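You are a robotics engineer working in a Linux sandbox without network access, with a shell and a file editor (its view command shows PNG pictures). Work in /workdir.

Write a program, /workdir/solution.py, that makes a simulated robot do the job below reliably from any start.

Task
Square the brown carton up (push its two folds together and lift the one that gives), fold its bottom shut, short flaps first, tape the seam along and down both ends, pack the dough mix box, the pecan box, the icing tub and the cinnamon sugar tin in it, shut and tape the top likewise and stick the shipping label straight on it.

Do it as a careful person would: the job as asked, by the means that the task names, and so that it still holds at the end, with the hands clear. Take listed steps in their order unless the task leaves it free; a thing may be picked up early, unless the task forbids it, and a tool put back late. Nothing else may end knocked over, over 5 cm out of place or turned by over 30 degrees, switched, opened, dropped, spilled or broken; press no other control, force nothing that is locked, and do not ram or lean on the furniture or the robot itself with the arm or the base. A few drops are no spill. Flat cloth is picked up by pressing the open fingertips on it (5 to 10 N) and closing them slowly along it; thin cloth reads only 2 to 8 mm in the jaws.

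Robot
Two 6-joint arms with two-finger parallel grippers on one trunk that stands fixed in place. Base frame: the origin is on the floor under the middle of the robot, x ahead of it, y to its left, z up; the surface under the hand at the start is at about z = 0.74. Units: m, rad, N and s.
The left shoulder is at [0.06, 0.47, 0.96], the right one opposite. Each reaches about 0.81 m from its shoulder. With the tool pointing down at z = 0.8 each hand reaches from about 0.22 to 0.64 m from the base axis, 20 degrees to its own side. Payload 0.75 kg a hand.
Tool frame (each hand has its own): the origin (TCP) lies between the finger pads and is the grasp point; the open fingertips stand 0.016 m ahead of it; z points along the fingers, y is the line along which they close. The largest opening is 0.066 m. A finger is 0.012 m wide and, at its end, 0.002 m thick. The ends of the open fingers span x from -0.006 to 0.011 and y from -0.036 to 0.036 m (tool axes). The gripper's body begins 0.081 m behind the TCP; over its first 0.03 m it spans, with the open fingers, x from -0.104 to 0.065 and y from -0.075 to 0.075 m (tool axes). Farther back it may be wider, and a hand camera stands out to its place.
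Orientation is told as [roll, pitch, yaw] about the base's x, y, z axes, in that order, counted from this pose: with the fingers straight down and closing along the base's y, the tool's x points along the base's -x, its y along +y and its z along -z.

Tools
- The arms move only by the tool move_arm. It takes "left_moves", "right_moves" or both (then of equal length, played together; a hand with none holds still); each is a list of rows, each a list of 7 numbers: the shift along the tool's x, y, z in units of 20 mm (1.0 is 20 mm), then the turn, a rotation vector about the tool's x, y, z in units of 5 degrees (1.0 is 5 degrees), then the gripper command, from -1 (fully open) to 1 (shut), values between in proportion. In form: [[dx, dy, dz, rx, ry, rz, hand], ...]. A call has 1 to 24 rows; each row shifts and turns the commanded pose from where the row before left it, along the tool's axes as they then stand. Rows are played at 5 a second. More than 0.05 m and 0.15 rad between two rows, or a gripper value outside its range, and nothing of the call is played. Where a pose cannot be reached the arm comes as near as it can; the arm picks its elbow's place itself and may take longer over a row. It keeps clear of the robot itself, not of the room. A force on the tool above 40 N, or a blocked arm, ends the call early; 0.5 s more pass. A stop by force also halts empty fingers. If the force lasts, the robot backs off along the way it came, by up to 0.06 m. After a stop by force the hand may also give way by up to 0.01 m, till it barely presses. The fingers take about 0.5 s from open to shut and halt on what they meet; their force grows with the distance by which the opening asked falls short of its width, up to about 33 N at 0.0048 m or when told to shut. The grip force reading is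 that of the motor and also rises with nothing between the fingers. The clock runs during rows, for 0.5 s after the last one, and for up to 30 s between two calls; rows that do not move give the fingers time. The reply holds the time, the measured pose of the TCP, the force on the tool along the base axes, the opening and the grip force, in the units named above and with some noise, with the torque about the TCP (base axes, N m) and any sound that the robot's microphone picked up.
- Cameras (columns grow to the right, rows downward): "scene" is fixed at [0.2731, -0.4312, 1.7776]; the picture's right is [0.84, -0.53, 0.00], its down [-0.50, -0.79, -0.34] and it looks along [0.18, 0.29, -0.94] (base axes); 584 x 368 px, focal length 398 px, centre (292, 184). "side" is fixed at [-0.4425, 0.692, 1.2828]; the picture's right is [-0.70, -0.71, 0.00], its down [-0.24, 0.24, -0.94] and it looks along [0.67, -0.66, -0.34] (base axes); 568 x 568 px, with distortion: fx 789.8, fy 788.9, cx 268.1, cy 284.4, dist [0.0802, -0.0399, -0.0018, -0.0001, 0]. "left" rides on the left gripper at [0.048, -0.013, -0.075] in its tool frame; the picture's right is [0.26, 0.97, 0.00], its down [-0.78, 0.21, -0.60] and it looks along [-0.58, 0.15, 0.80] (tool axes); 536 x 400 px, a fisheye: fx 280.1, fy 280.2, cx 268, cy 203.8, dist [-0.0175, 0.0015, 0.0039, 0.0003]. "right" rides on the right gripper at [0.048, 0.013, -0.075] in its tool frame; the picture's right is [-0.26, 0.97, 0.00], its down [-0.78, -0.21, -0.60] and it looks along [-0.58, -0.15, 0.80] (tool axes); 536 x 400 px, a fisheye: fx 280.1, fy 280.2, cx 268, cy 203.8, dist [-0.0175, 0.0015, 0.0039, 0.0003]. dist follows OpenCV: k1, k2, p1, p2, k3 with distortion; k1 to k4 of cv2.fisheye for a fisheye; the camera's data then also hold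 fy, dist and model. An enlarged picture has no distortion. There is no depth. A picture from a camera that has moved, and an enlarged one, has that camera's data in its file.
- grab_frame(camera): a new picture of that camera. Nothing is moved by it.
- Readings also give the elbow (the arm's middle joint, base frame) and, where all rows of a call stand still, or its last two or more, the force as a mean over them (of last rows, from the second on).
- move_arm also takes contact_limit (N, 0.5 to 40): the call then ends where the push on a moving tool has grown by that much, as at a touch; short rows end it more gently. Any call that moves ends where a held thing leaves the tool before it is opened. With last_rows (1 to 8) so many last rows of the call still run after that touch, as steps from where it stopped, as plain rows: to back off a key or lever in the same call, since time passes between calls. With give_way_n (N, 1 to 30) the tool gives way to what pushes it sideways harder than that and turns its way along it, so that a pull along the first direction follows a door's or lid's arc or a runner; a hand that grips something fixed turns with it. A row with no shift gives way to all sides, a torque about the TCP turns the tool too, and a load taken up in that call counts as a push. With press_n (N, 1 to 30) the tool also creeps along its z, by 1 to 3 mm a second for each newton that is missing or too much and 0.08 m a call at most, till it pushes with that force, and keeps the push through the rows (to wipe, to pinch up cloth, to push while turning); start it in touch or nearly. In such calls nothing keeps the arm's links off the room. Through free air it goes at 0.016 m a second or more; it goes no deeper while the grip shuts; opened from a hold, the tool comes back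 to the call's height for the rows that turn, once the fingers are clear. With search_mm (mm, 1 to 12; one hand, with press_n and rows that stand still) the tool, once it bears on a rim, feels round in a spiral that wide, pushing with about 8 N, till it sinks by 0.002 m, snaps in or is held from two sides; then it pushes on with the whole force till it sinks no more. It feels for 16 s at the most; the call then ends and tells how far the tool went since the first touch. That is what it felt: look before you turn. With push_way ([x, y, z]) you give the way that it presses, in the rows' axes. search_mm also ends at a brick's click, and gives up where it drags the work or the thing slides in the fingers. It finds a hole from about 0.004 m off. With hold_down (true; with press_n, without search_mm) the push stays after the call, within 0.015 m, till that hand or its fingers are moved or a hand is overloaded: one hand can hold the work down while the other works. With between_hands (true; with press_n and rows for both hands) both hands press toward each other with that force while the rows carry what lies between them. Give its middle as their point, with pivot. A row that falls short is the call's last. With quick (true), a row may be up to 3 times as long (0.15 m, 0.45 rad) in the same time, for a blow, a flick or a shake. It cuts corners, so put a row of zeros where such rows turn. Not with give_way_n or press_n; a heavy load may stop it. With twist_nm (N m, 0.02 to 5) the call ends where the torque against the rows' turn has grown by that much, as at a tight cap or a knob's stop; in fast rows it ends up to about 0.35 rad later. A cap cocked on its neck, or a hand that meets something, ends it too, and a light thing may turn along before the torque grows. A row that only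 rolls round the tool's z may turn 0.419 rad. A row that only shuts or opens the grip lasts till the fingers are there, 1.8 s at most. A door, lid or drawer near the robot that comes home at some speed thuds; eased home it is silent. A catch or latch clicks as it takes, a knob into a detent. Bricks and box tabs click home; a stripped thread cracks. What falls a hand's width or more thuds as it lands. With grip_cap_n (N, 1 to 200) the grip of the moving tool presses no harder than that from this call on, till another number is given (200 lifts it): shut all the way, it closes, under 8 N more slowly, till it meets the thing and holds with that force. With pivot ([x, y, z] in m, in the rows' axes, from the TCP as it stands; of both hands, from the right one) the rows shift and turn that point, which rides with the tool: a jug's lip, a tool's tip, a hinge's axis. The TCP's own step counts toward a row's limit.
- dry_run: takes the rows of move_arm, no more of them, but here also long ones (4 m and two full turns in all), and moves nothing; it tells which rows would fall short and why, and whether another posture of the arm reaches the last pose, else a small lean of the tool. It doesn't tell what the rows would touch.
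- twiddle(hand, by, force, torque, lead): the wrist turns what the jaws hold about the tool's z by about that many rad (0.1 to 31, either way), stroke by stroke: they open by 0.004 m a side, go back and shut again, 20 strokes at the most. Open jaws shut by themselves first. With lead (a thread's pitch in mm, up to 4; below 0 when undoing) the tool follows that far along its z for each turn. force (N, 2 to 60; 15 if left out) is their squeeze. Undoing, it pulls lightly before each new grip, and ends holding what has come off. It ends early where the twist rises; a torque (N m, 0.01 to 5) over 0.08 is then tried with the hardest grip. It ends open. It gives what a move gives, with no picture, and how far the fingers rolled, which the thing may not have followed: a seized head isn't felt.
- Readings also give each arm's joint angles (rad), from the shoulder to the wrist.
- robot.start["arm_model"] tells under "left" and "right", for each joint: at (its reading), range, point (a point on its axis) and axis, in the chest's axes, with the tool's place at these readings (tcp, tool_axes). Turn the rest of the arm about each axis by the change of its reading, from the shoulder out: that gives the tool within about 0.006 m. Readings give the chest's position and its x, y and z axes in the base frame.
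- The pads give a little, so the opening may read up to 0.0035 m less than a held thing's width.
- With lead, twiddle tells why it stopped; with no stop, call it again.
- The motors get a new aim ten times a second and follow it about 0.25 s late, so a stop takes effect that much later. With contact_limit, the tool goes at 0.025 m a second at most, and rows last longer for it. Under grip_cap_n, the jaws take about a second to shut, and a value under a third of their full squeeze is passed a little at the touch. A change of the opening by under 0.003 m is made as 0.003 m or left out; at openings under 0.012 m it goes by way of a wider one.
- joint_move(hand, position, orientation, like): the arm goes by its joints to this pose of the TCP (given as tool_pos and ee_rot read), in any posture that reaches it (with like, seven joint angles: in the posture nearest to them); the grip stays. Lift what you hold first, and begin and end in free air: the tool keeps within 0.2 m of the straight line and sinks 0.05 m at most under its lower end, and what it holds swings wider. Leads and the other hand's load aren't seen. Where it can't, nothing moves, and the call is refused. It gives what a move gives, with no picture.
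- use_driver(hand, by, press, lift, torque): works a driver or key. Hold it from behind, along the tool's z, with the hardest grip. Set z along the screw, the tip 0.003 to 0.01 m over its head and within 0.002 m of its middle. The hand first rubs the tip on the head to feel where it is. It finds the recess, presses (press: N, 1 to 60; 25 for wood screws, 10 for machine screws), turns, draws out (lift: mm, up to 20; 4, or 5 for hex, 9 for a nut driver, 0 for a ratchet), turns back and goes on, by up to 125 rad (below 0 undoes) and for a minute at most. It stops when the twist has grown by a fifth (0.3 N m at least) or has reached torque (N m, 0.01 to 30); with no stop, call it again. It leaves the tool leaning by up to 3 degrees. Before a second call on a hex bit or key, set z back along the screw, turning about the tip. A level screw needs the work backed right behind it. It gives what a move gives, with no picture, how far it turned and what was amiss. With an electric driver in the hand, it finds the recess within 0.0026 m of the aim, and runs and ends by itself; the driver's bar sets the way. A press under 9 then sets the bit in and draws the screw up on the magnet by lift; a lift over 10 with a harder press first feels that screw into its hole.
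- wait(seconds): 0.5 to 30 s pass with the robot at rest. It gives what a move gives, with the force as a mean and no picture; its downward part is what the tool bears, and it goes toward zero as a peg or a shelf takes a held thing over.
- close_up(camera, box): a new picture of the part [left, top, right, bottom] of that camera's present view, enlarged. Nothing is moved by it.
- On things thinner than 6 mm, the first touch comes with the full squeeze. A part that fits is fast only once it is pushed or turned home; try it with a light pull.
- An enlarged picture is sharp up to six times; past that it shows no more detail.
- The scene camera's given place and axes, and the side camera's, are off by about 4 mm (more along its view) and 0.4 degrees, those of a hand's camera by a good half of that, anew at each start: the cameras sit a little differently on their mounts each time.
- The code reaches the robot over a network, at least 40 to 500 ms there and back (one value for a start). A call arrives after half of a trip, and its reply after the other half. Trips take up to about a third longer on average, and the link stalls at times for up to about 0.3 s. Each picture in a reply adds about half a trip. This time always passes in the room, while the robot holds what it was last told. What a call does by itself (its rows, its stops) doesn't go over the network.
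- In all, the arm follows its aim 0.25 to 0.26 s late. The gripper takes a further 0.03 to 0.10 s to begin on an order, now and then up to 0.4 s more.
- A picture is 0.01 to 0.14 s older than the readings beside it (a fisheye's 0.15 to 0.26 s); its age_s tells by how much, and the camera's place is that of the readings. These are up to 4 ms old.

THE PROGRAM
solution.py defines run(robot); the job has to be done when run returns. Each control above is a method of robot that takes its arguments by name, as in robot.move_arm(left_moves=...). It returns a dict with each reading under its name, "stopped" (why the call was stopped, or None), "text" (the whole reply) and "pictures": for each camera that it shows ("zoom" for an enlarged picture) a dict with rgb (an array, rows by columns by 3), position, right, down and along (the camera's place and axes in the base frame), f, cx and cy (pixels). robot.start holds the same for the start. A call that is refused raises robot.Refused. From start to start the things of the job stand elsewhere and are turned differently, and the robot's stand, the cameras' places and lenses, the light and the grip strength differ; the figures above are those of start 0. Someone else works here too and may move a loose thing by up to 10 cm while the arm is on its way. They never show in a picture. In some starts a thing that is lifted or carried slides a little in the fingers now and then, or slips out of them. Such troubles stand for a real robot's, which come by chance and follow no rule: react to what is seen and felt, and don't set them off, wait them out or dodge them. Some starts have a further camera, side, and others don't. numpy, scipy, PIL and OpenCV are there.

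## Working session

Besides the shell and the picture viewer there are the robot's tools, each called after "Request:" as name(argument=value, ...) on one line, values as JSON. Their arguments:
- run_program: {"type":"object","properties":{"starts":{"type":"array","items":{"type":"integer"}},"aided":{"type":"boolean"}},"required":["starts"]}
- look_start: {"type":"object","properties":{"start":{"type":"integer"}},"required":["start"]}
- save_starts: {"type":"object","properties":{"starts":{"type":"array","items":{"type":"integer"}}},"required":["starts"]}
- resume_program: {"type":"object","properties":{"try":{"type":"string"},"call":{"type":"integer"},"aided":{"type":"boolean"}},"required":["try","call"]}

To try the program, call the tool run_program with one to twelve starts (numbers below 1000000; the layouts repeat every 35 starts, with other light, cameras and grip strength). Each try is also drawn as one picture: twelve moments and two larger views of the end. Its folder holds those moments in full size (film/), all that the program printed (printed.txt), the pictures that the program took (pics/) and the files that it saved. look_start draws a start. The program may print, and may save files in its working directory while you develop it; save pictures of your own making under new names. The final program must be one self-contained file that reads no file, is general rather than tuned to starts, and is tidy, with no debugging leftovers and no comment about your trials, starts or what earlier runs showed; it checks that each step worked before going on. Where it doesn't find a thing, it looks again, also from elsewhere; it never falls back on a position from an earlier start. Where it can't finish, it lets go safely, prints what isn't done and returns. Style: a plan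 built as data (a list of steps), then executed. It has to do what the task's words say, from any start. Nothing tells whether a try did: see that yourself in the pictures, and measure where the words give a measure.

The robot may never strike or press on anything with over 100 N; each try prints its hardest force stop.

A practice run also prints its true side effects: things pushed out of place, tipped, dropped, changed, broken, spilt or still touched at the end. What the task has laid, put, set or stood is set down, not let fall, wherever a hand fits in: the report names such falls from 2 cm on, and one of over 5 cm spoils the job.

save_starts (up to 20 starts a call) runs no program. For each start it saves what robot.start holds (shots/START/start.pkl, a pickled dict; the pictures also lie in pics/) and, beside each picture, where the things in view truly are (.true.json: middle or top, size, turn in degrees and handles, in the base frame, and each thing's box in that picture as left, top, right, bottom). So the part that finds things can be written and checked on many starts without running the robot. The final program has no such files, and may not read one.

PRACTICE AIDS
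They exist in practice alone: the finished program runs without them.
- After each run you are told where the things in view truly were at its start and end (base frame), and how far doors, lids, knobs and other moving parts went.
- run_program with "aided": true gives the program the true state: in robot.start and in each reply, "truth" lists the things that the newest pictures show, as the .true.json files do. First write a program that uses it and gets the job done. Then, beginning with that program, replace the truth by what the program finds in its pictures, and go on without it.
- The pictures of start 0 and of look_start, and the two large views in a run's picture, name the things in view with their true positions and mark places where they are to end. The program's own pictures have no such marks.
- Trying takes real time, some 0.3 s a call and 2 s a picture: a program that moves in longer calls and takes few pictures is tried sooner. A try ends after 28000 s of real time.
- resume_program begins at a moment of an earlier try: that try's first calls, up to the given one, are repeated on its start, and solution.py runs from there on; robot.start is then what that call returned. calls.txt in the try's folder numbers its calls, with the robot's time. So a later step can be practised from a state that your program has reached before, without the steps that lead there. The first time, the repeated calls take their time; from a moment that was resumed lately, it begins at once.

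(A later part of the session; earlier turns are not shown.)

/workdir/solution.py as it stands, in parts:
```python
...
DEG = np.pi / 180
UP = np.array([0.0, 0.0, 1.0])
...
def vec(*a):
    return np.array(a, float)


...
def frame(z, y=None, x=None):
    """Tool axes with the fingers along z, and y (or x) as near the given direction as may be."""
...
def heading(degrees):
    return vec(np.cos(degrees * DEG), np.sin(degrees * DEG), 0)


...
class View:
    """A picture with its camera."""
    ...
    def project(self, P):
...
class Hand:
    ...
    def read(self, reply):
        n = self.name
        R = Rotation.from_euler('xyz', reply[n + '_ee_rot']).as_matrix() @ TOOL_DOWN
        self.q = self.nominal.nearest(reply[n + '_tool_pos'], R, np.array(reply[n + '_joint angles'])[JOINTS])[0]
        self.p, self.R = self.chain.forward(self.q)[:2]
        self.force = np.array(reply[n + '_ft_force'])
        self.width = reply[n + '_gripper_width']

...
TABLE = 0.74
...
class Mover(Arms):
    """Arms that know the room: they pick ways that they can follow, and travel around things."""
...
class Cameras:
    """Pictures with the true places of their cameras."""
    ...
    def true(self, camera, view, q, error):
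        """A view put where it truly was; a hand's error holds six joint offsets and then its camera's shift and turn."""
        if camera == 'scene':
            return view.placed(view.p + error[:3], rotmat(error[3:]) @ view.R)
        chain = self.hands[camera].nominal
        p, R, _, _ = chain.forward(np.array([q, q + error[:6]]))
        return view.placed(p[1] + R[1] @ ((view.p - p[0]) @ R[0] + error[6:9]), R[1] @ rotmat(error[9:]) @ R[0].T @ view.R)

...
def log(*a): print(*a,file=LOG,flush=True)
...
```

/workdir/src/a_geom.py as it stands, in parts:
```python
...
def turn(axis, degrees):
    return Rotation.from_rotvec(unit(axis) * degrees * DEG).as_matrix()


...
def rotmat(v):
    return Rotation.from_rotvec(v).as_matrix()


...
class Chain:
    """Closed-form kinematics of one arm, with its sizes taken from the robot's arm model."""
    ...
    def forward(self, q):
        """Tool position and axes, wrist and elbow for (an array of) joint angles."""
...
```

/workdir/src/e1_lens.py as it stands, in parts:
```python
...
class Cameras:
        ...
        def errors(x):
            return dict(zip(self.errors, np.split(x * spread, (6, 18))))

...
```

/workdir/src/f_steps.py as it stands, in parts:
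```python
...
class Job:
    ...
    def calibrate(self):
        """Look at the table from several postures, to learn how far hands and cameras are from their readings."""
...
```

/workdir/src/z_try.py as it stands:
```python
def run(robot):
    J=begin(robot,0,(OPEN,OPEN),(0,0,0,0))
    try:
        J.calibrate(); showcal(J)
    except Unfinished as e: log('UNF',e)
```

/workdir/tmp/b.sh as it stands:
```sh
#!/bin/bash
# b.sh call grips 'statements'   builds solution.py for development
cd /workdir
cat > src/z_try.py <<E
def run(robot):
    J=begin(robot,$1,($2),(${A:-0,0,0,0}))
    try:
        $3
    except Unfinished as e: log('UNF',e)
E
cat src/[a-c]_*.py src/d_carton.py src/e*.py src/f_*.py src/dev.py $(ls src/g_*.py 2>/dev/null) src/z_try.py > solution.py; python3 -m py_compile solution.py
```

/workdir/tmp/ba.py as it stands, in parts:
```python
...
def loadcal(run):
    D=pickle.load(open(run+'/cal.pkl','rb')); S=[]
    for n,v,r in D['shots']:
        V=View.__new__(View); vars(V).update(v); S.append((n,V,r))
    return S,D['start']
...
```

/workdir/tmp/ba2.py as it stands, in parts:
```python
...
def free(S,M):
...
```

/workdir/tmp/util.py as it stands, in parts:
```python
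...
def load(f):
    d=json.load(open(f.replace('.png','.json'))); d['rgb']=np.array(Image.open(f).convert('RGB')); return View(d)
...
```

View /workdir/tmp/a.png

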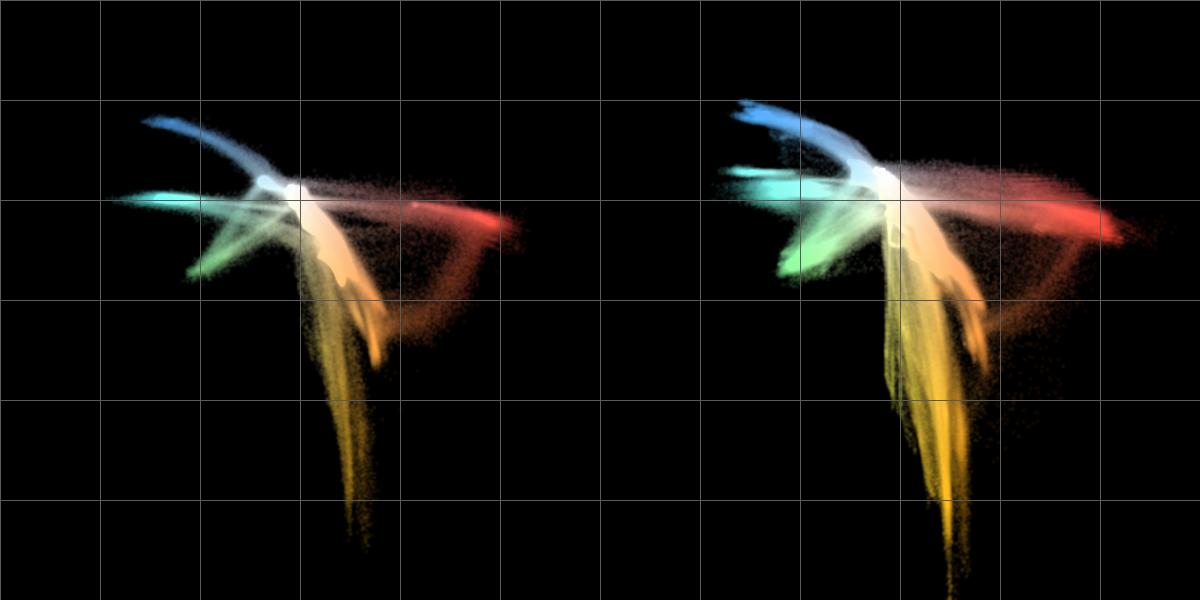

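```bash
cd /workdir && cat > src/e2_fit.py <<'E'


HUES = {'card': (-72, -42, 0.18, 0.56), 'orange': (-68, -32, 0.56, 3), 'yellow': (-110, -70, 0.45, 3),
        'red': (-32, 15, 0.35, 3), 'green': (-168, -122, 0.22, 3), 'blue': (132, 168, 0.38, 3)}
CROP = 256


class Palette:
    """Sorts the pixels of one camera by colour, measured against the grey of the table."""

    def __init__(self, views):
        rgb = np.concatenate([view.rgb[::3, ::3].reshape(-1, 3) for view in views])
        rgb = rgb[(rgb[:, 1] > np.median(rgb[:, 1])) & (rgb.max(1) < 250)]
        self.grey = np.zeros(2)
        for near in (0.2, 0.12, 0.06):
            tint = self.tint(rgb)
            neutral = np.linalg.norm(tint, axis=-1) < near
            self.grey += np.median(tint[neutral], axis=0)
        self.level = np.median(rgb[neutral, 1])

    def tint(self, rgb):
        logs = np.log(rgb + 8.0)
        return logs[..., ::2] - logs[..., 1:2] - self.grey

    def sort(self, rgb):
        tint, light = self.tint(rgb), rgb.max(-1) / self.level
        hue, depth = np.arctan2(tint[..., 1], tint[..., 0]) / DEG, np.linalg.norm(tint, axis=-1)
        masks = {name: (hue > first) & (hue < last) & (depth > low) & (depth < high) & (light > 0.17)
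                 for name, (first, last, low, high) in HUES.items()}
        plain = ~np.any(list(masks.values()), axis=0)
        masks.update(pale=plain & (light > 0.68), dark=plain & (light <= 0.68))
        return masks


def evidence(view, colours):
    """For each pixel: 1 where it has one of the colours, -1 where bare table shows, 0 where something may be in front."""
    wanted = np.any([view.masks[name] for name in colours], axis=0)
    return wanted.astype(np.float32) - (view.masks['pale'] & ~wanted)


class Crop:
    """The evidence of one picture round a point, as a pinhole camera that is aimed there would see it."""

    def __init__(self, view, values, point, radius):
        self.p, self.R = view.p, frame(point - view.p, x=view.R[:, 0])
        self.f = CROP / 2 * np.linalg.norm(point - view.p) / radius
        xy = (np.stack(np.meshgrid(*[np.arange(CROP)] * 2), -1) - CROP / 2) / self.f
        uv = view.project(self.p + np.dstack([xy, np.ones((CROP, CROP))]) @ self.R.T).astype(np.float32)
        self.values = cv2.remap(values, uv, None, cv2.INTER_LINEAR)

    def cover(self, parts):
        """The pixels that convex parts cover."""
        mask = np.zeros((CROP, CROP), np.float32)
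        seen = (np.concatenate(parts) - self.p) @ self.R
        uv = (16 * (seen[:, :2] / np.maximum(seen[:, 2:], 0.02) * self.f + CROP / 2)).astype(np.int32)
        first = 0
        for part in parts:
            cv2.fillConvexPoly(mask, cv2.convexHull(uv[first:first + len(part)]), 1, shift=4)
            first += len(part)
        return mask


def fit(crops, shape, guesses, steps):
    """The numbers for which a shape covers the most evidence, and the shares of it that are borne out and gainsaid."""
    def merit(x):
        parts = shape(*x)
        return sum(np.vdot(crop.cover(parts), crop.values) for crop in crops)

    def climb(x, scales):
        best = merit(x)
        for scale in scales:
            for _ in range(12):
                before = best
                for step in scale * np.vstack([np.diag(steps), -np.diag(steps)]):
                    tried = merit(x + step)
                    if tried > best:
                        x, best = x + step, tried
                if best == before:
                    break
        return x

    x = climb(max((climb(vec(*guess), (1, 0.5, 0.25)) for guess in guesses), key=merit), (0.12, 0.06, 0.03))
    covered = np.concatenate([crop.values[crop.cover(shape(*x)) > 0] for crop in crops])
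    sure = max(1, np.abs(covered).sum())
    return x, sure / max(1, len(covered)), -covered[covered < 0].sum() / sure


def spot(views, colours, z, size, region):
    """The place on a level where the pictures show the most of some colours, within x and y limits."""
    pitch = 0.005
    grid = np.stack(np.meshgrid(*(np.arange(*limits, pitch) for limits in region), z), -1)[:, :, 0]
    votes = sum(cv2.remap(evidence(view, colours), view.project(grid).astype(np.float32), None, cv2.INTER_LINEAR).clip(0)
                for view in views)
    return grid.reshape(-1, 3)[cv2.GaussianBlur(votes, (0, 0), size / 3 / pitch).argmax()]


def brick(low, high):
    return np.array(list(itertools.product(*zip(low, high))), float)


def drum(x, y, radius, bottom, top):
    return np.array([(x, y, z) + radius * heading(a) for a in range(0, 360, 20) for z in (bottom, top)])


def laid(parts, z):
    """The shape of a rigid thing on a level: its parts for a place and a heading."""
    def shape(x, y, facing):
        cos, sin = np.cos(facing * DEG), np.sin(facing * DEG)
        return [part @ vec((cos, sin, 0), (-sin, cos, 0), UP) + (x, y, z) for part in parts]
    return shape
E
cat > tmp/vis.py <<'E'
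import os,pickle,sys,time,json,glob
os.chdir('/workdir/tmp'); exec(open('../solution.py').read()); os.chdir('/workdir')
from PIL import Image
def unplain(o):
    if isinstance(o,dict) and 'VIEW' in o: V=View.__new__(View); vars(V).update(o); return V
    if isinstance(o,list): return [unplain(x) for x in o]
    if isinstance(o,dict): return {a:unplain(b) for a,b in o.items()}
    return o
def undump(f): return unplain(pickle.load(open(f,'rb')))
LY=pickle.load(open('tmp/layouts.pkl','rb'))
def calviews(run):
    s=int(run.split('start')[1])%35; D=undump(run+'/cal.pkl')
    class Rb: start=pickle.load(open(f'shots/{s}/start.pkl','rb'))
    C=Cameras(Mover(Rb)); P={n:Palette([v for m,v,_ in D['shots'] if m==n]) for n in D['errors']}; W=[]
    for sh in D['shots']:
        V=C.true(*sh,D['errors'][sh[0]]); V.masks=P[sh[0]].sort(V.rgb); V.name=sh[0]; W.append(V)
    return W,LY[s],P
COL=dict(card=(170,130,80),orange=(255,120,0),yellow=(255,255,0),red=(255,0,0),green=(0,255,0),blue=(0,100,255),pale=(230,230,230),dark=(40,40,40))
def paint(V):
    o=np.zeros_like(V.rgb)
    for n,m in V.masks.items(): o[m]=COL[n]
    return o
def overlay(c,parts):
    o=np.dstack([(c.values*100+128).astype(np.uint8)]*3); m=c.cover(parts).astype(np.uint8); o[(m-cv2.erode(m,np.ones((3,3))))>0]=(255,0,0); return o
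def save(ims,cols,f='tmp/a.png',size=None):
    size=size or ims[0].shape[1::-1]; ims=[cv2.resize(i,size,interpolation=cv2.INTER_AREA) for i in ims]; ims+=[ims[0]*0]*(-len(ims)%cols)
    Image.fromarray(np.vstack([np.hstack(ims[k:k+cols]) for k in range(0,len(ims),cols)])).save(f)
E
tmp/b.sh 0 'OPEN,OPEN' 'pass'; python3 - <<'E'
exec(open('/workdir/tmp/vis.py').read())
for run in ('runs/090_start24','runs/090_start16'):
    W,T,P=calviews(run); print([(n,np.round(p.grey,3),p.level) for n,p in P.items()])
    t0=time.time(); p=spot(W,['card'],0.75,0.28,((0.3,0.6),(-0.45,0)))
    crops=[Crop(V,evidence(V,['card']),p,0.33) for V in W]; sh=laid([brick((-0.1405,-0.292,0.003),(0.1405,0.122,0.012))],TABLE)
    x,*q=fit(crops,sh,[(p[0],p[1]+0.085,0)],(0.02,0.02,8)); print(np.round(x,4),np.round(q,2),T['brown carton']['centre'],T['brown carton']['yaw']+90,time.time()-t0)
    for n,c in zip(['dough mix box','pecan box','icing tub','cinnamon sugar tin'],['yellow','green','blue','red']):
        t0=time.time(); t=T[n]; l,w,h=t['size']; p=spot(W,[c],0.745+h,w,((0.2,0.65),(-0.1,0.48)))
        parts=[brick((-l/2,-w/2,0),(l/2,w/2,h))] if l>w else [drum(0,0,w/2,h-0.012 if c=='blue' else 0,h)]
        crops=[Crop(V,evidence(V,[c]),p,0.11) for V in W]; x,*q=fit(crops,laid(parts,0.745),[(*p[:2],a) for a in ((0,60,120) if l>w else (0,))],(0.01,0.01,20))
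        print('  ',n,np.round((x[:2]-t['centre'][:2])*1000,1),round((x[2]-t['yaw']+90)%180-90,1),np.round(q,2),round(time.time()-t0,1))
save([x for k in (0,1,3,5,9,12) for x in (W[k].rgb,paint(W[k]))],4,size=(350,260))
E
```

```text
[('scene', array([ 0.006, -0.032]), np.float64(164.0)), ('left', array([ 0.055, -0.076]), np.float64(166.0)), ('right', array([ 0.028, -0.059]), np.float64(185.0))]
[ 0.3868 -0.0118 -2.    ] [0.74 0.04] [0.382, -0.01, 0.742] -2.0 0.10708427429199219
   dough mix box [3.1 0.5] -1.8 [0.28 0.06] 0.2
   pecan box [ 4.1 -1.1] 0.8 [0.54 0.09] 0.1
   icing tub [ 1.7 -3. ] 75.0 [0.26 0.23] 0.1
   cinnamon sugar tin [2.2 0. ] 87.4 [0.65 0.06] 0.1
[('scene', array([ 0.038, -0.06 ]), np.float64(184.0)), ('left', array([ 0.046, -0.078]), np.float64(181.0)), ('right', array([ 0.036, -0.068]), np.float64(178.0))]
[ 0.437  -0.0794  8.72  ] [0.81 0.02] [0.431, -0.074, 0.742] 9.0 0.12593340873718262
   dough mix box [9.5 0.6] -1.2 [0.58 0.14] 0.2
   pecan box [ 9.7 -0.5] -0.4 [0.43 0.25] 0.1
   icing tub [8.9 0.7] -87.4 [0.72 0.19] 0.1
   cinnamon sugar tin [ 9.5 -0.5] -82.6 [0.38 0.14] 0.1
```

View /workdir/tmp/a.png

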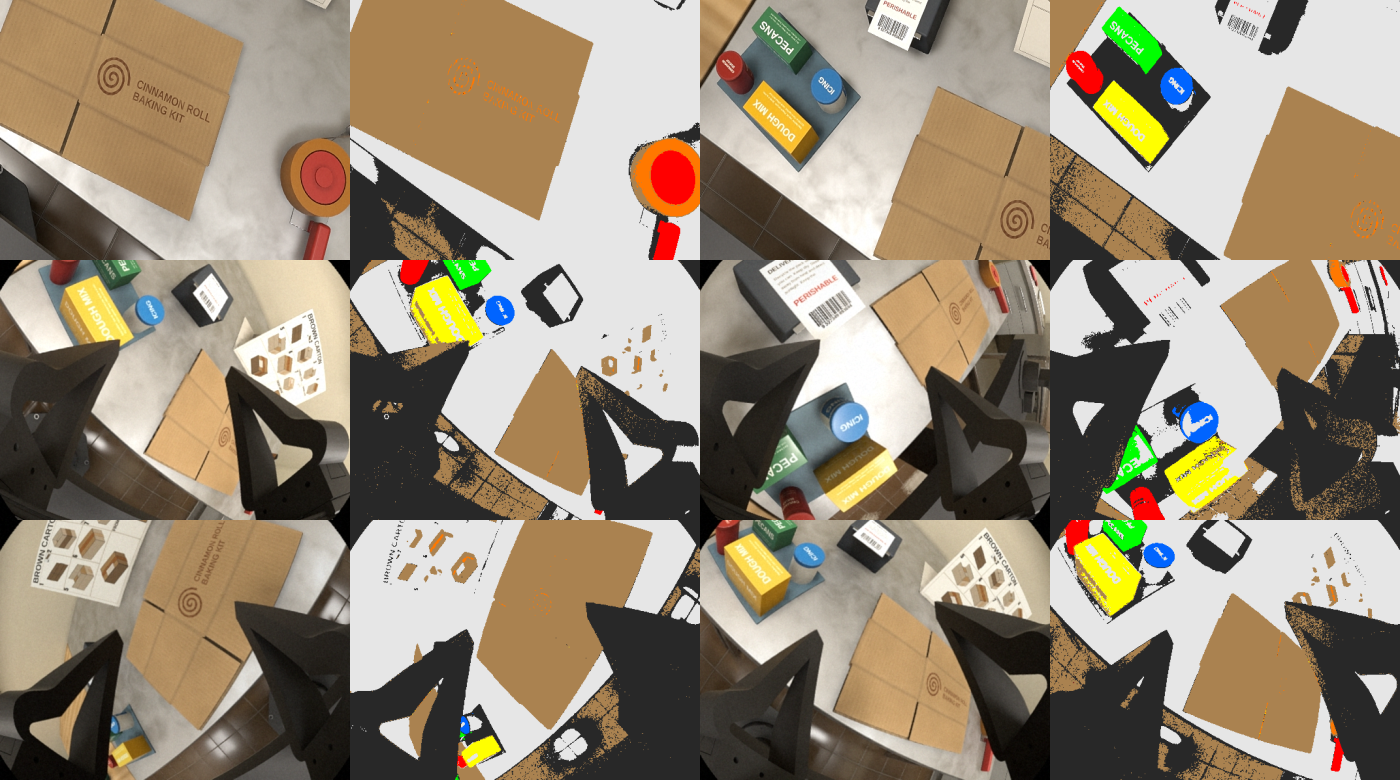

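```bash
cd /workdir && python3 - <<'E'
exec(open('/workdir/tmp/vis.py').read())
def log(*a): print(*a)
for s in (24,16):
    D=pickle.load(open(f'runs/089_start{s}/cal.pkl','rb')); S=[]
    for n,v,r in D['shots']:
        V=View.__new__(View); vars(V).update(v); S.append((n,V,None if r is None else r['q']))
    class Rb: start=pickle.load(open(f'shots/{s}/start.pkl','rb'))
    C=Cameras(Mover(Rb)); S=S[:4]+S[4::2]; C.calibrate(S); T=LY[s]
    for n,e in C.errors.items(): print(n,np.round(e[:-6]/DEG,2),np.round(e[-6:-3]*1000,1),np.round(e[-3:]/DEG,2))
    P={n:Palette([v for m,v,_ in S if m==n]) for n in C.errors}; W=[]
    for sh in S: V=C.true(*sh,C.errors[sh[0]]); V.masks=P[sh[0]].sort(V.rgb); V.name=sh[0]; W.append(V)
    for n,c in zip(['pecan box','cinnamon sugar tin','brown carton'],['green','red','card']):
        t=T[n]; l,w,h=t['size']; p=np.array(t['centre'])
        parts=[brick((-l/2,-w/2,0),(l/2,w/2,h))] if l>w else [drum(0,0,w/2,0,h)]
        if c=='card': parts=[brick((-0.122,-0.1405,-0.002),(0.292,0.1405,0.007))]
        crops=[Crop(V,evidence(V,[c]),p,0.11 if c!='card' else 0.4) for V in W]
        x,*q=fit(crops,lambda x,y,f,z:laid(parts,z)(x,y,f),[(*p[:2],t['yaw'],0.745)],(0.01,0.01,10,0.01))
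        print('  ',n,np.round((x[[0,1,3]]-[*t['centre'][:2],0.745])*1000,1),round((x[2]-t['yaw']+90)%180-90,1),np.round(q,2))
    print(D['start']['chest position'],D['start']['chest axes'],D['start']['arm_model']['left']['point'][:2],D['start']['arm_model']['right']['point'][:2])
E
```

```text
calib 11493 0.9329156878099713 0.1309671702828794
scene [] [-4.1 -2.8  0.8] [-0.2  -0.18  0.37]
left [-1.07 -0.31 -0.2   2.54 -0.13 -2.41] [0.6 0.6 3. ] [-0.05 -0.24 -0.01]
right [ 1.19 -0.19  0.14 -2.91 -1.96 -2.  ] [-2.8  0.6  0.5] [0.04 0.   0.01]
   pecan box [3.8 0.  1.2] 0.0 [0.42 0.12]
   cinnamon sugar tin [1.6 0.6 1.8] 8.5 [0.39 0.04]
   brown carton [ 5.  -2.5 -3.8] 0.0 [0.76 0.02]
[-0.0, -0.0, 0.9601] [[1.0, 0.0, 0.0], [0.0, 1.0, 0.0], [0.0, 0.0, 1.0]] [[0.06, 0.47, -0.048], [0.06, 0.47, 0.0]] [[0.06, -0.47, -0.0481], [0.06, -0.47, 0.0]]
calib 8850 0.9192090395480226 0.17921440856795864
scene [] [ 6.3  3.2 -5.2] [-0.21 -0.35  0.08]
left [ 1.13  0.41 -0.1  -2.42 -2.79  0.5 ] [ 0.7  0.6 -2.8] [ 0.07  0.01 -0.  ]
right [-0.53  0.41 -0.18  0.79 -1.86  2.36] [-0.9 -0.4  3.1] [0.19 0.12 0.05]
   pecan box [10.  -0.3 -7.5] -0.9 [0.34 0.16]
   cinnamon sugar tin [ 9.1 -1.2  3.7] 7.5 [0.26 0.14]
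   brown carton [ 7.5 -5.6 -9.4] 0.0 [0.74 0.01]
[-0.0, -0.0001, 0.96] [[1.0, 0.0, 0.0], [0.0, 1.0, 0.0], [0.0, 0.0, 1.0]] [[0.06, 0.47, -0.048], [0.06, 0.47, 0.0]] [[0.06, -0.47, -0.0481], [0.06, -0.47, 0.0]]
```

```bash
cd /workdir && cat > tmp/ba4.py <<'E'
from ba3 import *
LY=pickle.load(open('/workdir/tmp/layouts.pkl','rb'))
for s in (24,16):
    run=f'runs/089_start{s}'; S,st=loadcal(run); M=pickle.load(open(run+'/M.pkl','rb')); P,R=pickle.load(open(run+'/free.pkl','rb'))
    M=M[np.abs(epi(P,R,M))<0.003]; M=M[M[:,0]>=4]
    chs={n:Chain(st['arm_model'][n],np.array(st['chest position'])) for n in ('left','right')}
    I={n:[k for k,x in enumerate(S) if x[0]==n] for n in chs}
    def poses(x):
        P=np.zeros((len(S),3)); R=np.tile(np.eye(3),(len(S),1,1))
        for m,n in enumerate(chs):
            o=x[21*m:21*m+21]; ch=copy.copy(chs[n]); ch.upper=ch.upper+o[18]; ch.fore=ch.fore+o[19]; ch.palm=ch.palm+o[20]
            q=np.array([S[k][2]['q'] for k in I[n]]); p0,R0,_,_=chs[n].forward(q); p,Rt,_,_=ch.forward(q+o[:6])
            G=rotmat(o[15:18]); p=(p-ch.shoulder)@G.T+ch.shoulder+o[12:15]; Rt=G@Rt
            for j,k in enumerate(I[n]): V=S[k][1]; P[k]=p[j]+Rt[j]@((V.p-p0[j])@R0[j]+o[6:9]); R[k]=Rt[j]@rotmat(o[9:12])@R0[j].T@V.R
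        return P,R
    base=np.r_[vec(1.2,.3,.2,2.5,2.5,2.5)*DEG,[.002]*3,[.003]*3]
    for tag,extra in (('plain',[1e-7]*9),('shift',[.004]*3+[1e-7]*6),('tilt',[.004]*3+[.005]*3+[1e-7]*3),('len',[.004]*3+[.005]*3+[.002]*3)):
        sd=np.tile(np.r_[base,extra],2); Ms=M[::3]
        r=least_squares(lambda x:np.r_[epi(*poses(x*sd),Ms)/0.001,x],np.zeros(42),loss='soft_l1'); x=r.x*sd
        P,R=poses(x); i,j=M[:,0].astype(int),M[:,1].astype(int); a=np.einsum('nij,nj->ni',R[i],M[:,2:5]); b=np.einsum('nij,nj->ni',R[j],M[:,5:8]); n=np.cross(a,b); ok=np.linalg.norm(n,axis=1)>0.4
        X=(P[i]+a*((np.cross(P[j]-P[i],b)*n).sum(1)/(n*n).sum(1))[:,None])[ok]
        T=LY[s]; c=np.array(T['brown carton']['centre']); Y=(X-c)@turn(UP,T['brown carton']['yaw']+90)
        zc=X[(np.abs(Y[:,0])<0.04)&(np.abs(Y[:,1]+0.17)<0.1),2]; zl=X[np.linalg.norm(X-T['shipping label']['centre'],axis=1)<0.04,2]
        print(s,tag,'cost %.0f'%r.cost,'z print %.4f label %.4f'%(np.median(zc),np.median(zl)))
        for o in (x[:21],x[21:]): print('    ',np.round(o[:6]/DEG,2),np.round(o[6:9]*1000,1),np.round(o[12:15]*1000,1),np.round(o[15:18]/DEG,2),np.round(o[18:]*1000,1))
E
python3 tmp/ba4.py
```

```text
24 plain cost 3643 z print 0.7539 label 0.8173
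     [-1.09 -0.29 -0.22  2.54 -0.14 -2.47] [0.5 0.5 2.9] [-0.  0.  0.] [-0.  0. -0.] [-0. -0. -0.]
     [ 1.2  -0.14  0.12 -2.93 -1.96 -2.17] [-2.7  0.6  0.5] [ 0. -0. -0.] [-0. -0. -0.] [-0.  0.  0.]
24 shift cost 3470 z print 0.7538 label 0.8178
     [-0.95 -0.15 -0.26  2.54 -0.13 -2.55] [0.5 0.6 2.8] [1.1 0.2 1.3] [-0.  0.  0.] [-0.  0.  0.]
     [ 1.11 -0.34  0.2  -2.93 -1.96 -2.12] [-2.8  0.6  0.5] [-1.1 -0.2 -1.3] [-0. -0.  0.] [-0.  0. -0.]
24 tilt cost 3453 z print 0.7540 label 0.8175
     [-0.93 -0.17 -0.26  2.54 -0.13 -2.56] [0.4 0.6 2.8] [1.1 0.3 0.8] [-0.06  0.05  0.04] [ 0.  0. -0.]
     [ 1.08 -0.25  0.17 -2.93 -1.96 -2.12] [-2.8  0.6  0.5] [-1.1 -0.3 -0.8] [-0.01 -0.05  0.05] [-0.  0. -0.]
24 len cost 3422 z print 0.7515 label 0.8155
     [-0.92 -0.1  -0.28  2.54 -0.13 -2.56] [0.9 0.4 2.1] [1.1 5.3 1. ] [-0.1   0.05  0.04] [3.1 3.4 2.1]
     [ 1.07 -0.24  0.17 -2.93 -1.96 -2.16] [-2.3  0.8  0.9] [-1.1 -5.3 -1. ] [ 0.01 -0.05  0.05] [2.9 3.3 0.9]
16 plain cost 5038 z print 0.7502 label 0.8119
     [ 1.15  0.47 -0.16 -2.41 -2.8   2.  ] [ 0.7  2.1 -3.2] [-0.  0.  0.] [-0. -0.  0.] [-0. -0. -0.]
     [-0.46  0.3  -0.08  0.76 -1.86 -4.47] [-2.9  4.5  3.2] [-0. -0. -0.] [-0.  0. -0.] [-0.  0. -0.]
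16 shift cost 4797 z print 0.7508 label 0.8127
     [ 1.12  0.45 -0.2  -2.41 -2.79  0.49] [ 0.5  0.9 -3.2] [-0.8  0.8  0.2] [-0.  0. -0.] [-0.  0. -0.]
     [-0.3   0.16 -0.04  0.76 -1.86 -1.52] [-2.1  2.2  3.2] [ 0.8 -0.8 -0.2] [-0.  0. -0.] [ 0.  0. -0.]
16 tilt cost 4775 z print 0.7504 label 0.8123
     [ 1.08  0.63 -0.24 -2.41 -2.79  0.48] [ 0.6  0.9 -3.2] [-0.7  0.9  0.2] [-0.1  -0.04 -0.05] [-0.  0. -0.]
     [-0.29  0.25 -0.06  0.76 -1.86 -1.46] [-2.1  2.2  3.2] [ 0.7 -0.9 -0.2] [ 0.08  0.04 -0.02] [-0.  0.  0.]
16 len cost 4724 z print 0.7493 label 0.8111
     [ 1.06  0.66 -0.27 -2.41 -2.79  0.44] [ 0.7  0.8 -1.5] [-0.7  2.2  0.2] [-0.12 -0.02 -0.05] [ 0.3  1.1 -1.4]
     [-0.28  0.34 -0.09  0.76 -1.86 -1.48] [-2.   2.2  1.8] [ 0.7 -2.2 -0.2] [ 0.1   0.02 -0.02] [0.8 1.2 1.9]
```

```bash
cd /workdir && ls && wc -l src/*.py && cat tmp/b.sh
```

```text
__pycache__
pics
runs
shots
solution.py
src
src_old
start0
tmp
  180 src/a_geom.py
  186 src/b_arms.py
  162 src/c_room.py
   42 src/d_carton.py
  116 src/dev.py
  109 src/e1_lens.py
  110 src/e2_fit.py
  519 src/f_steps.py
    5 src/z_try.py
 1429 total
#!/bin/bash
# b.sh call grips 'statements'   builds solution.py for development
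cd /workdir
cat > src/z_try.py <<E
def run(robot):
    J=begin(robot,$1,($2),(${A:-0,0,0,0}))
    try:
        $3
    except Unfinished as e: log('UNF',e)
E
cat src/[a-c]_*.py src/d_carton.py src/e*.py src/f_*.py src/dev.py $(ls src/g_*.py 2>/dev/null) src/z_try.py > solution.py; python3 -m py_compile solution.py
```

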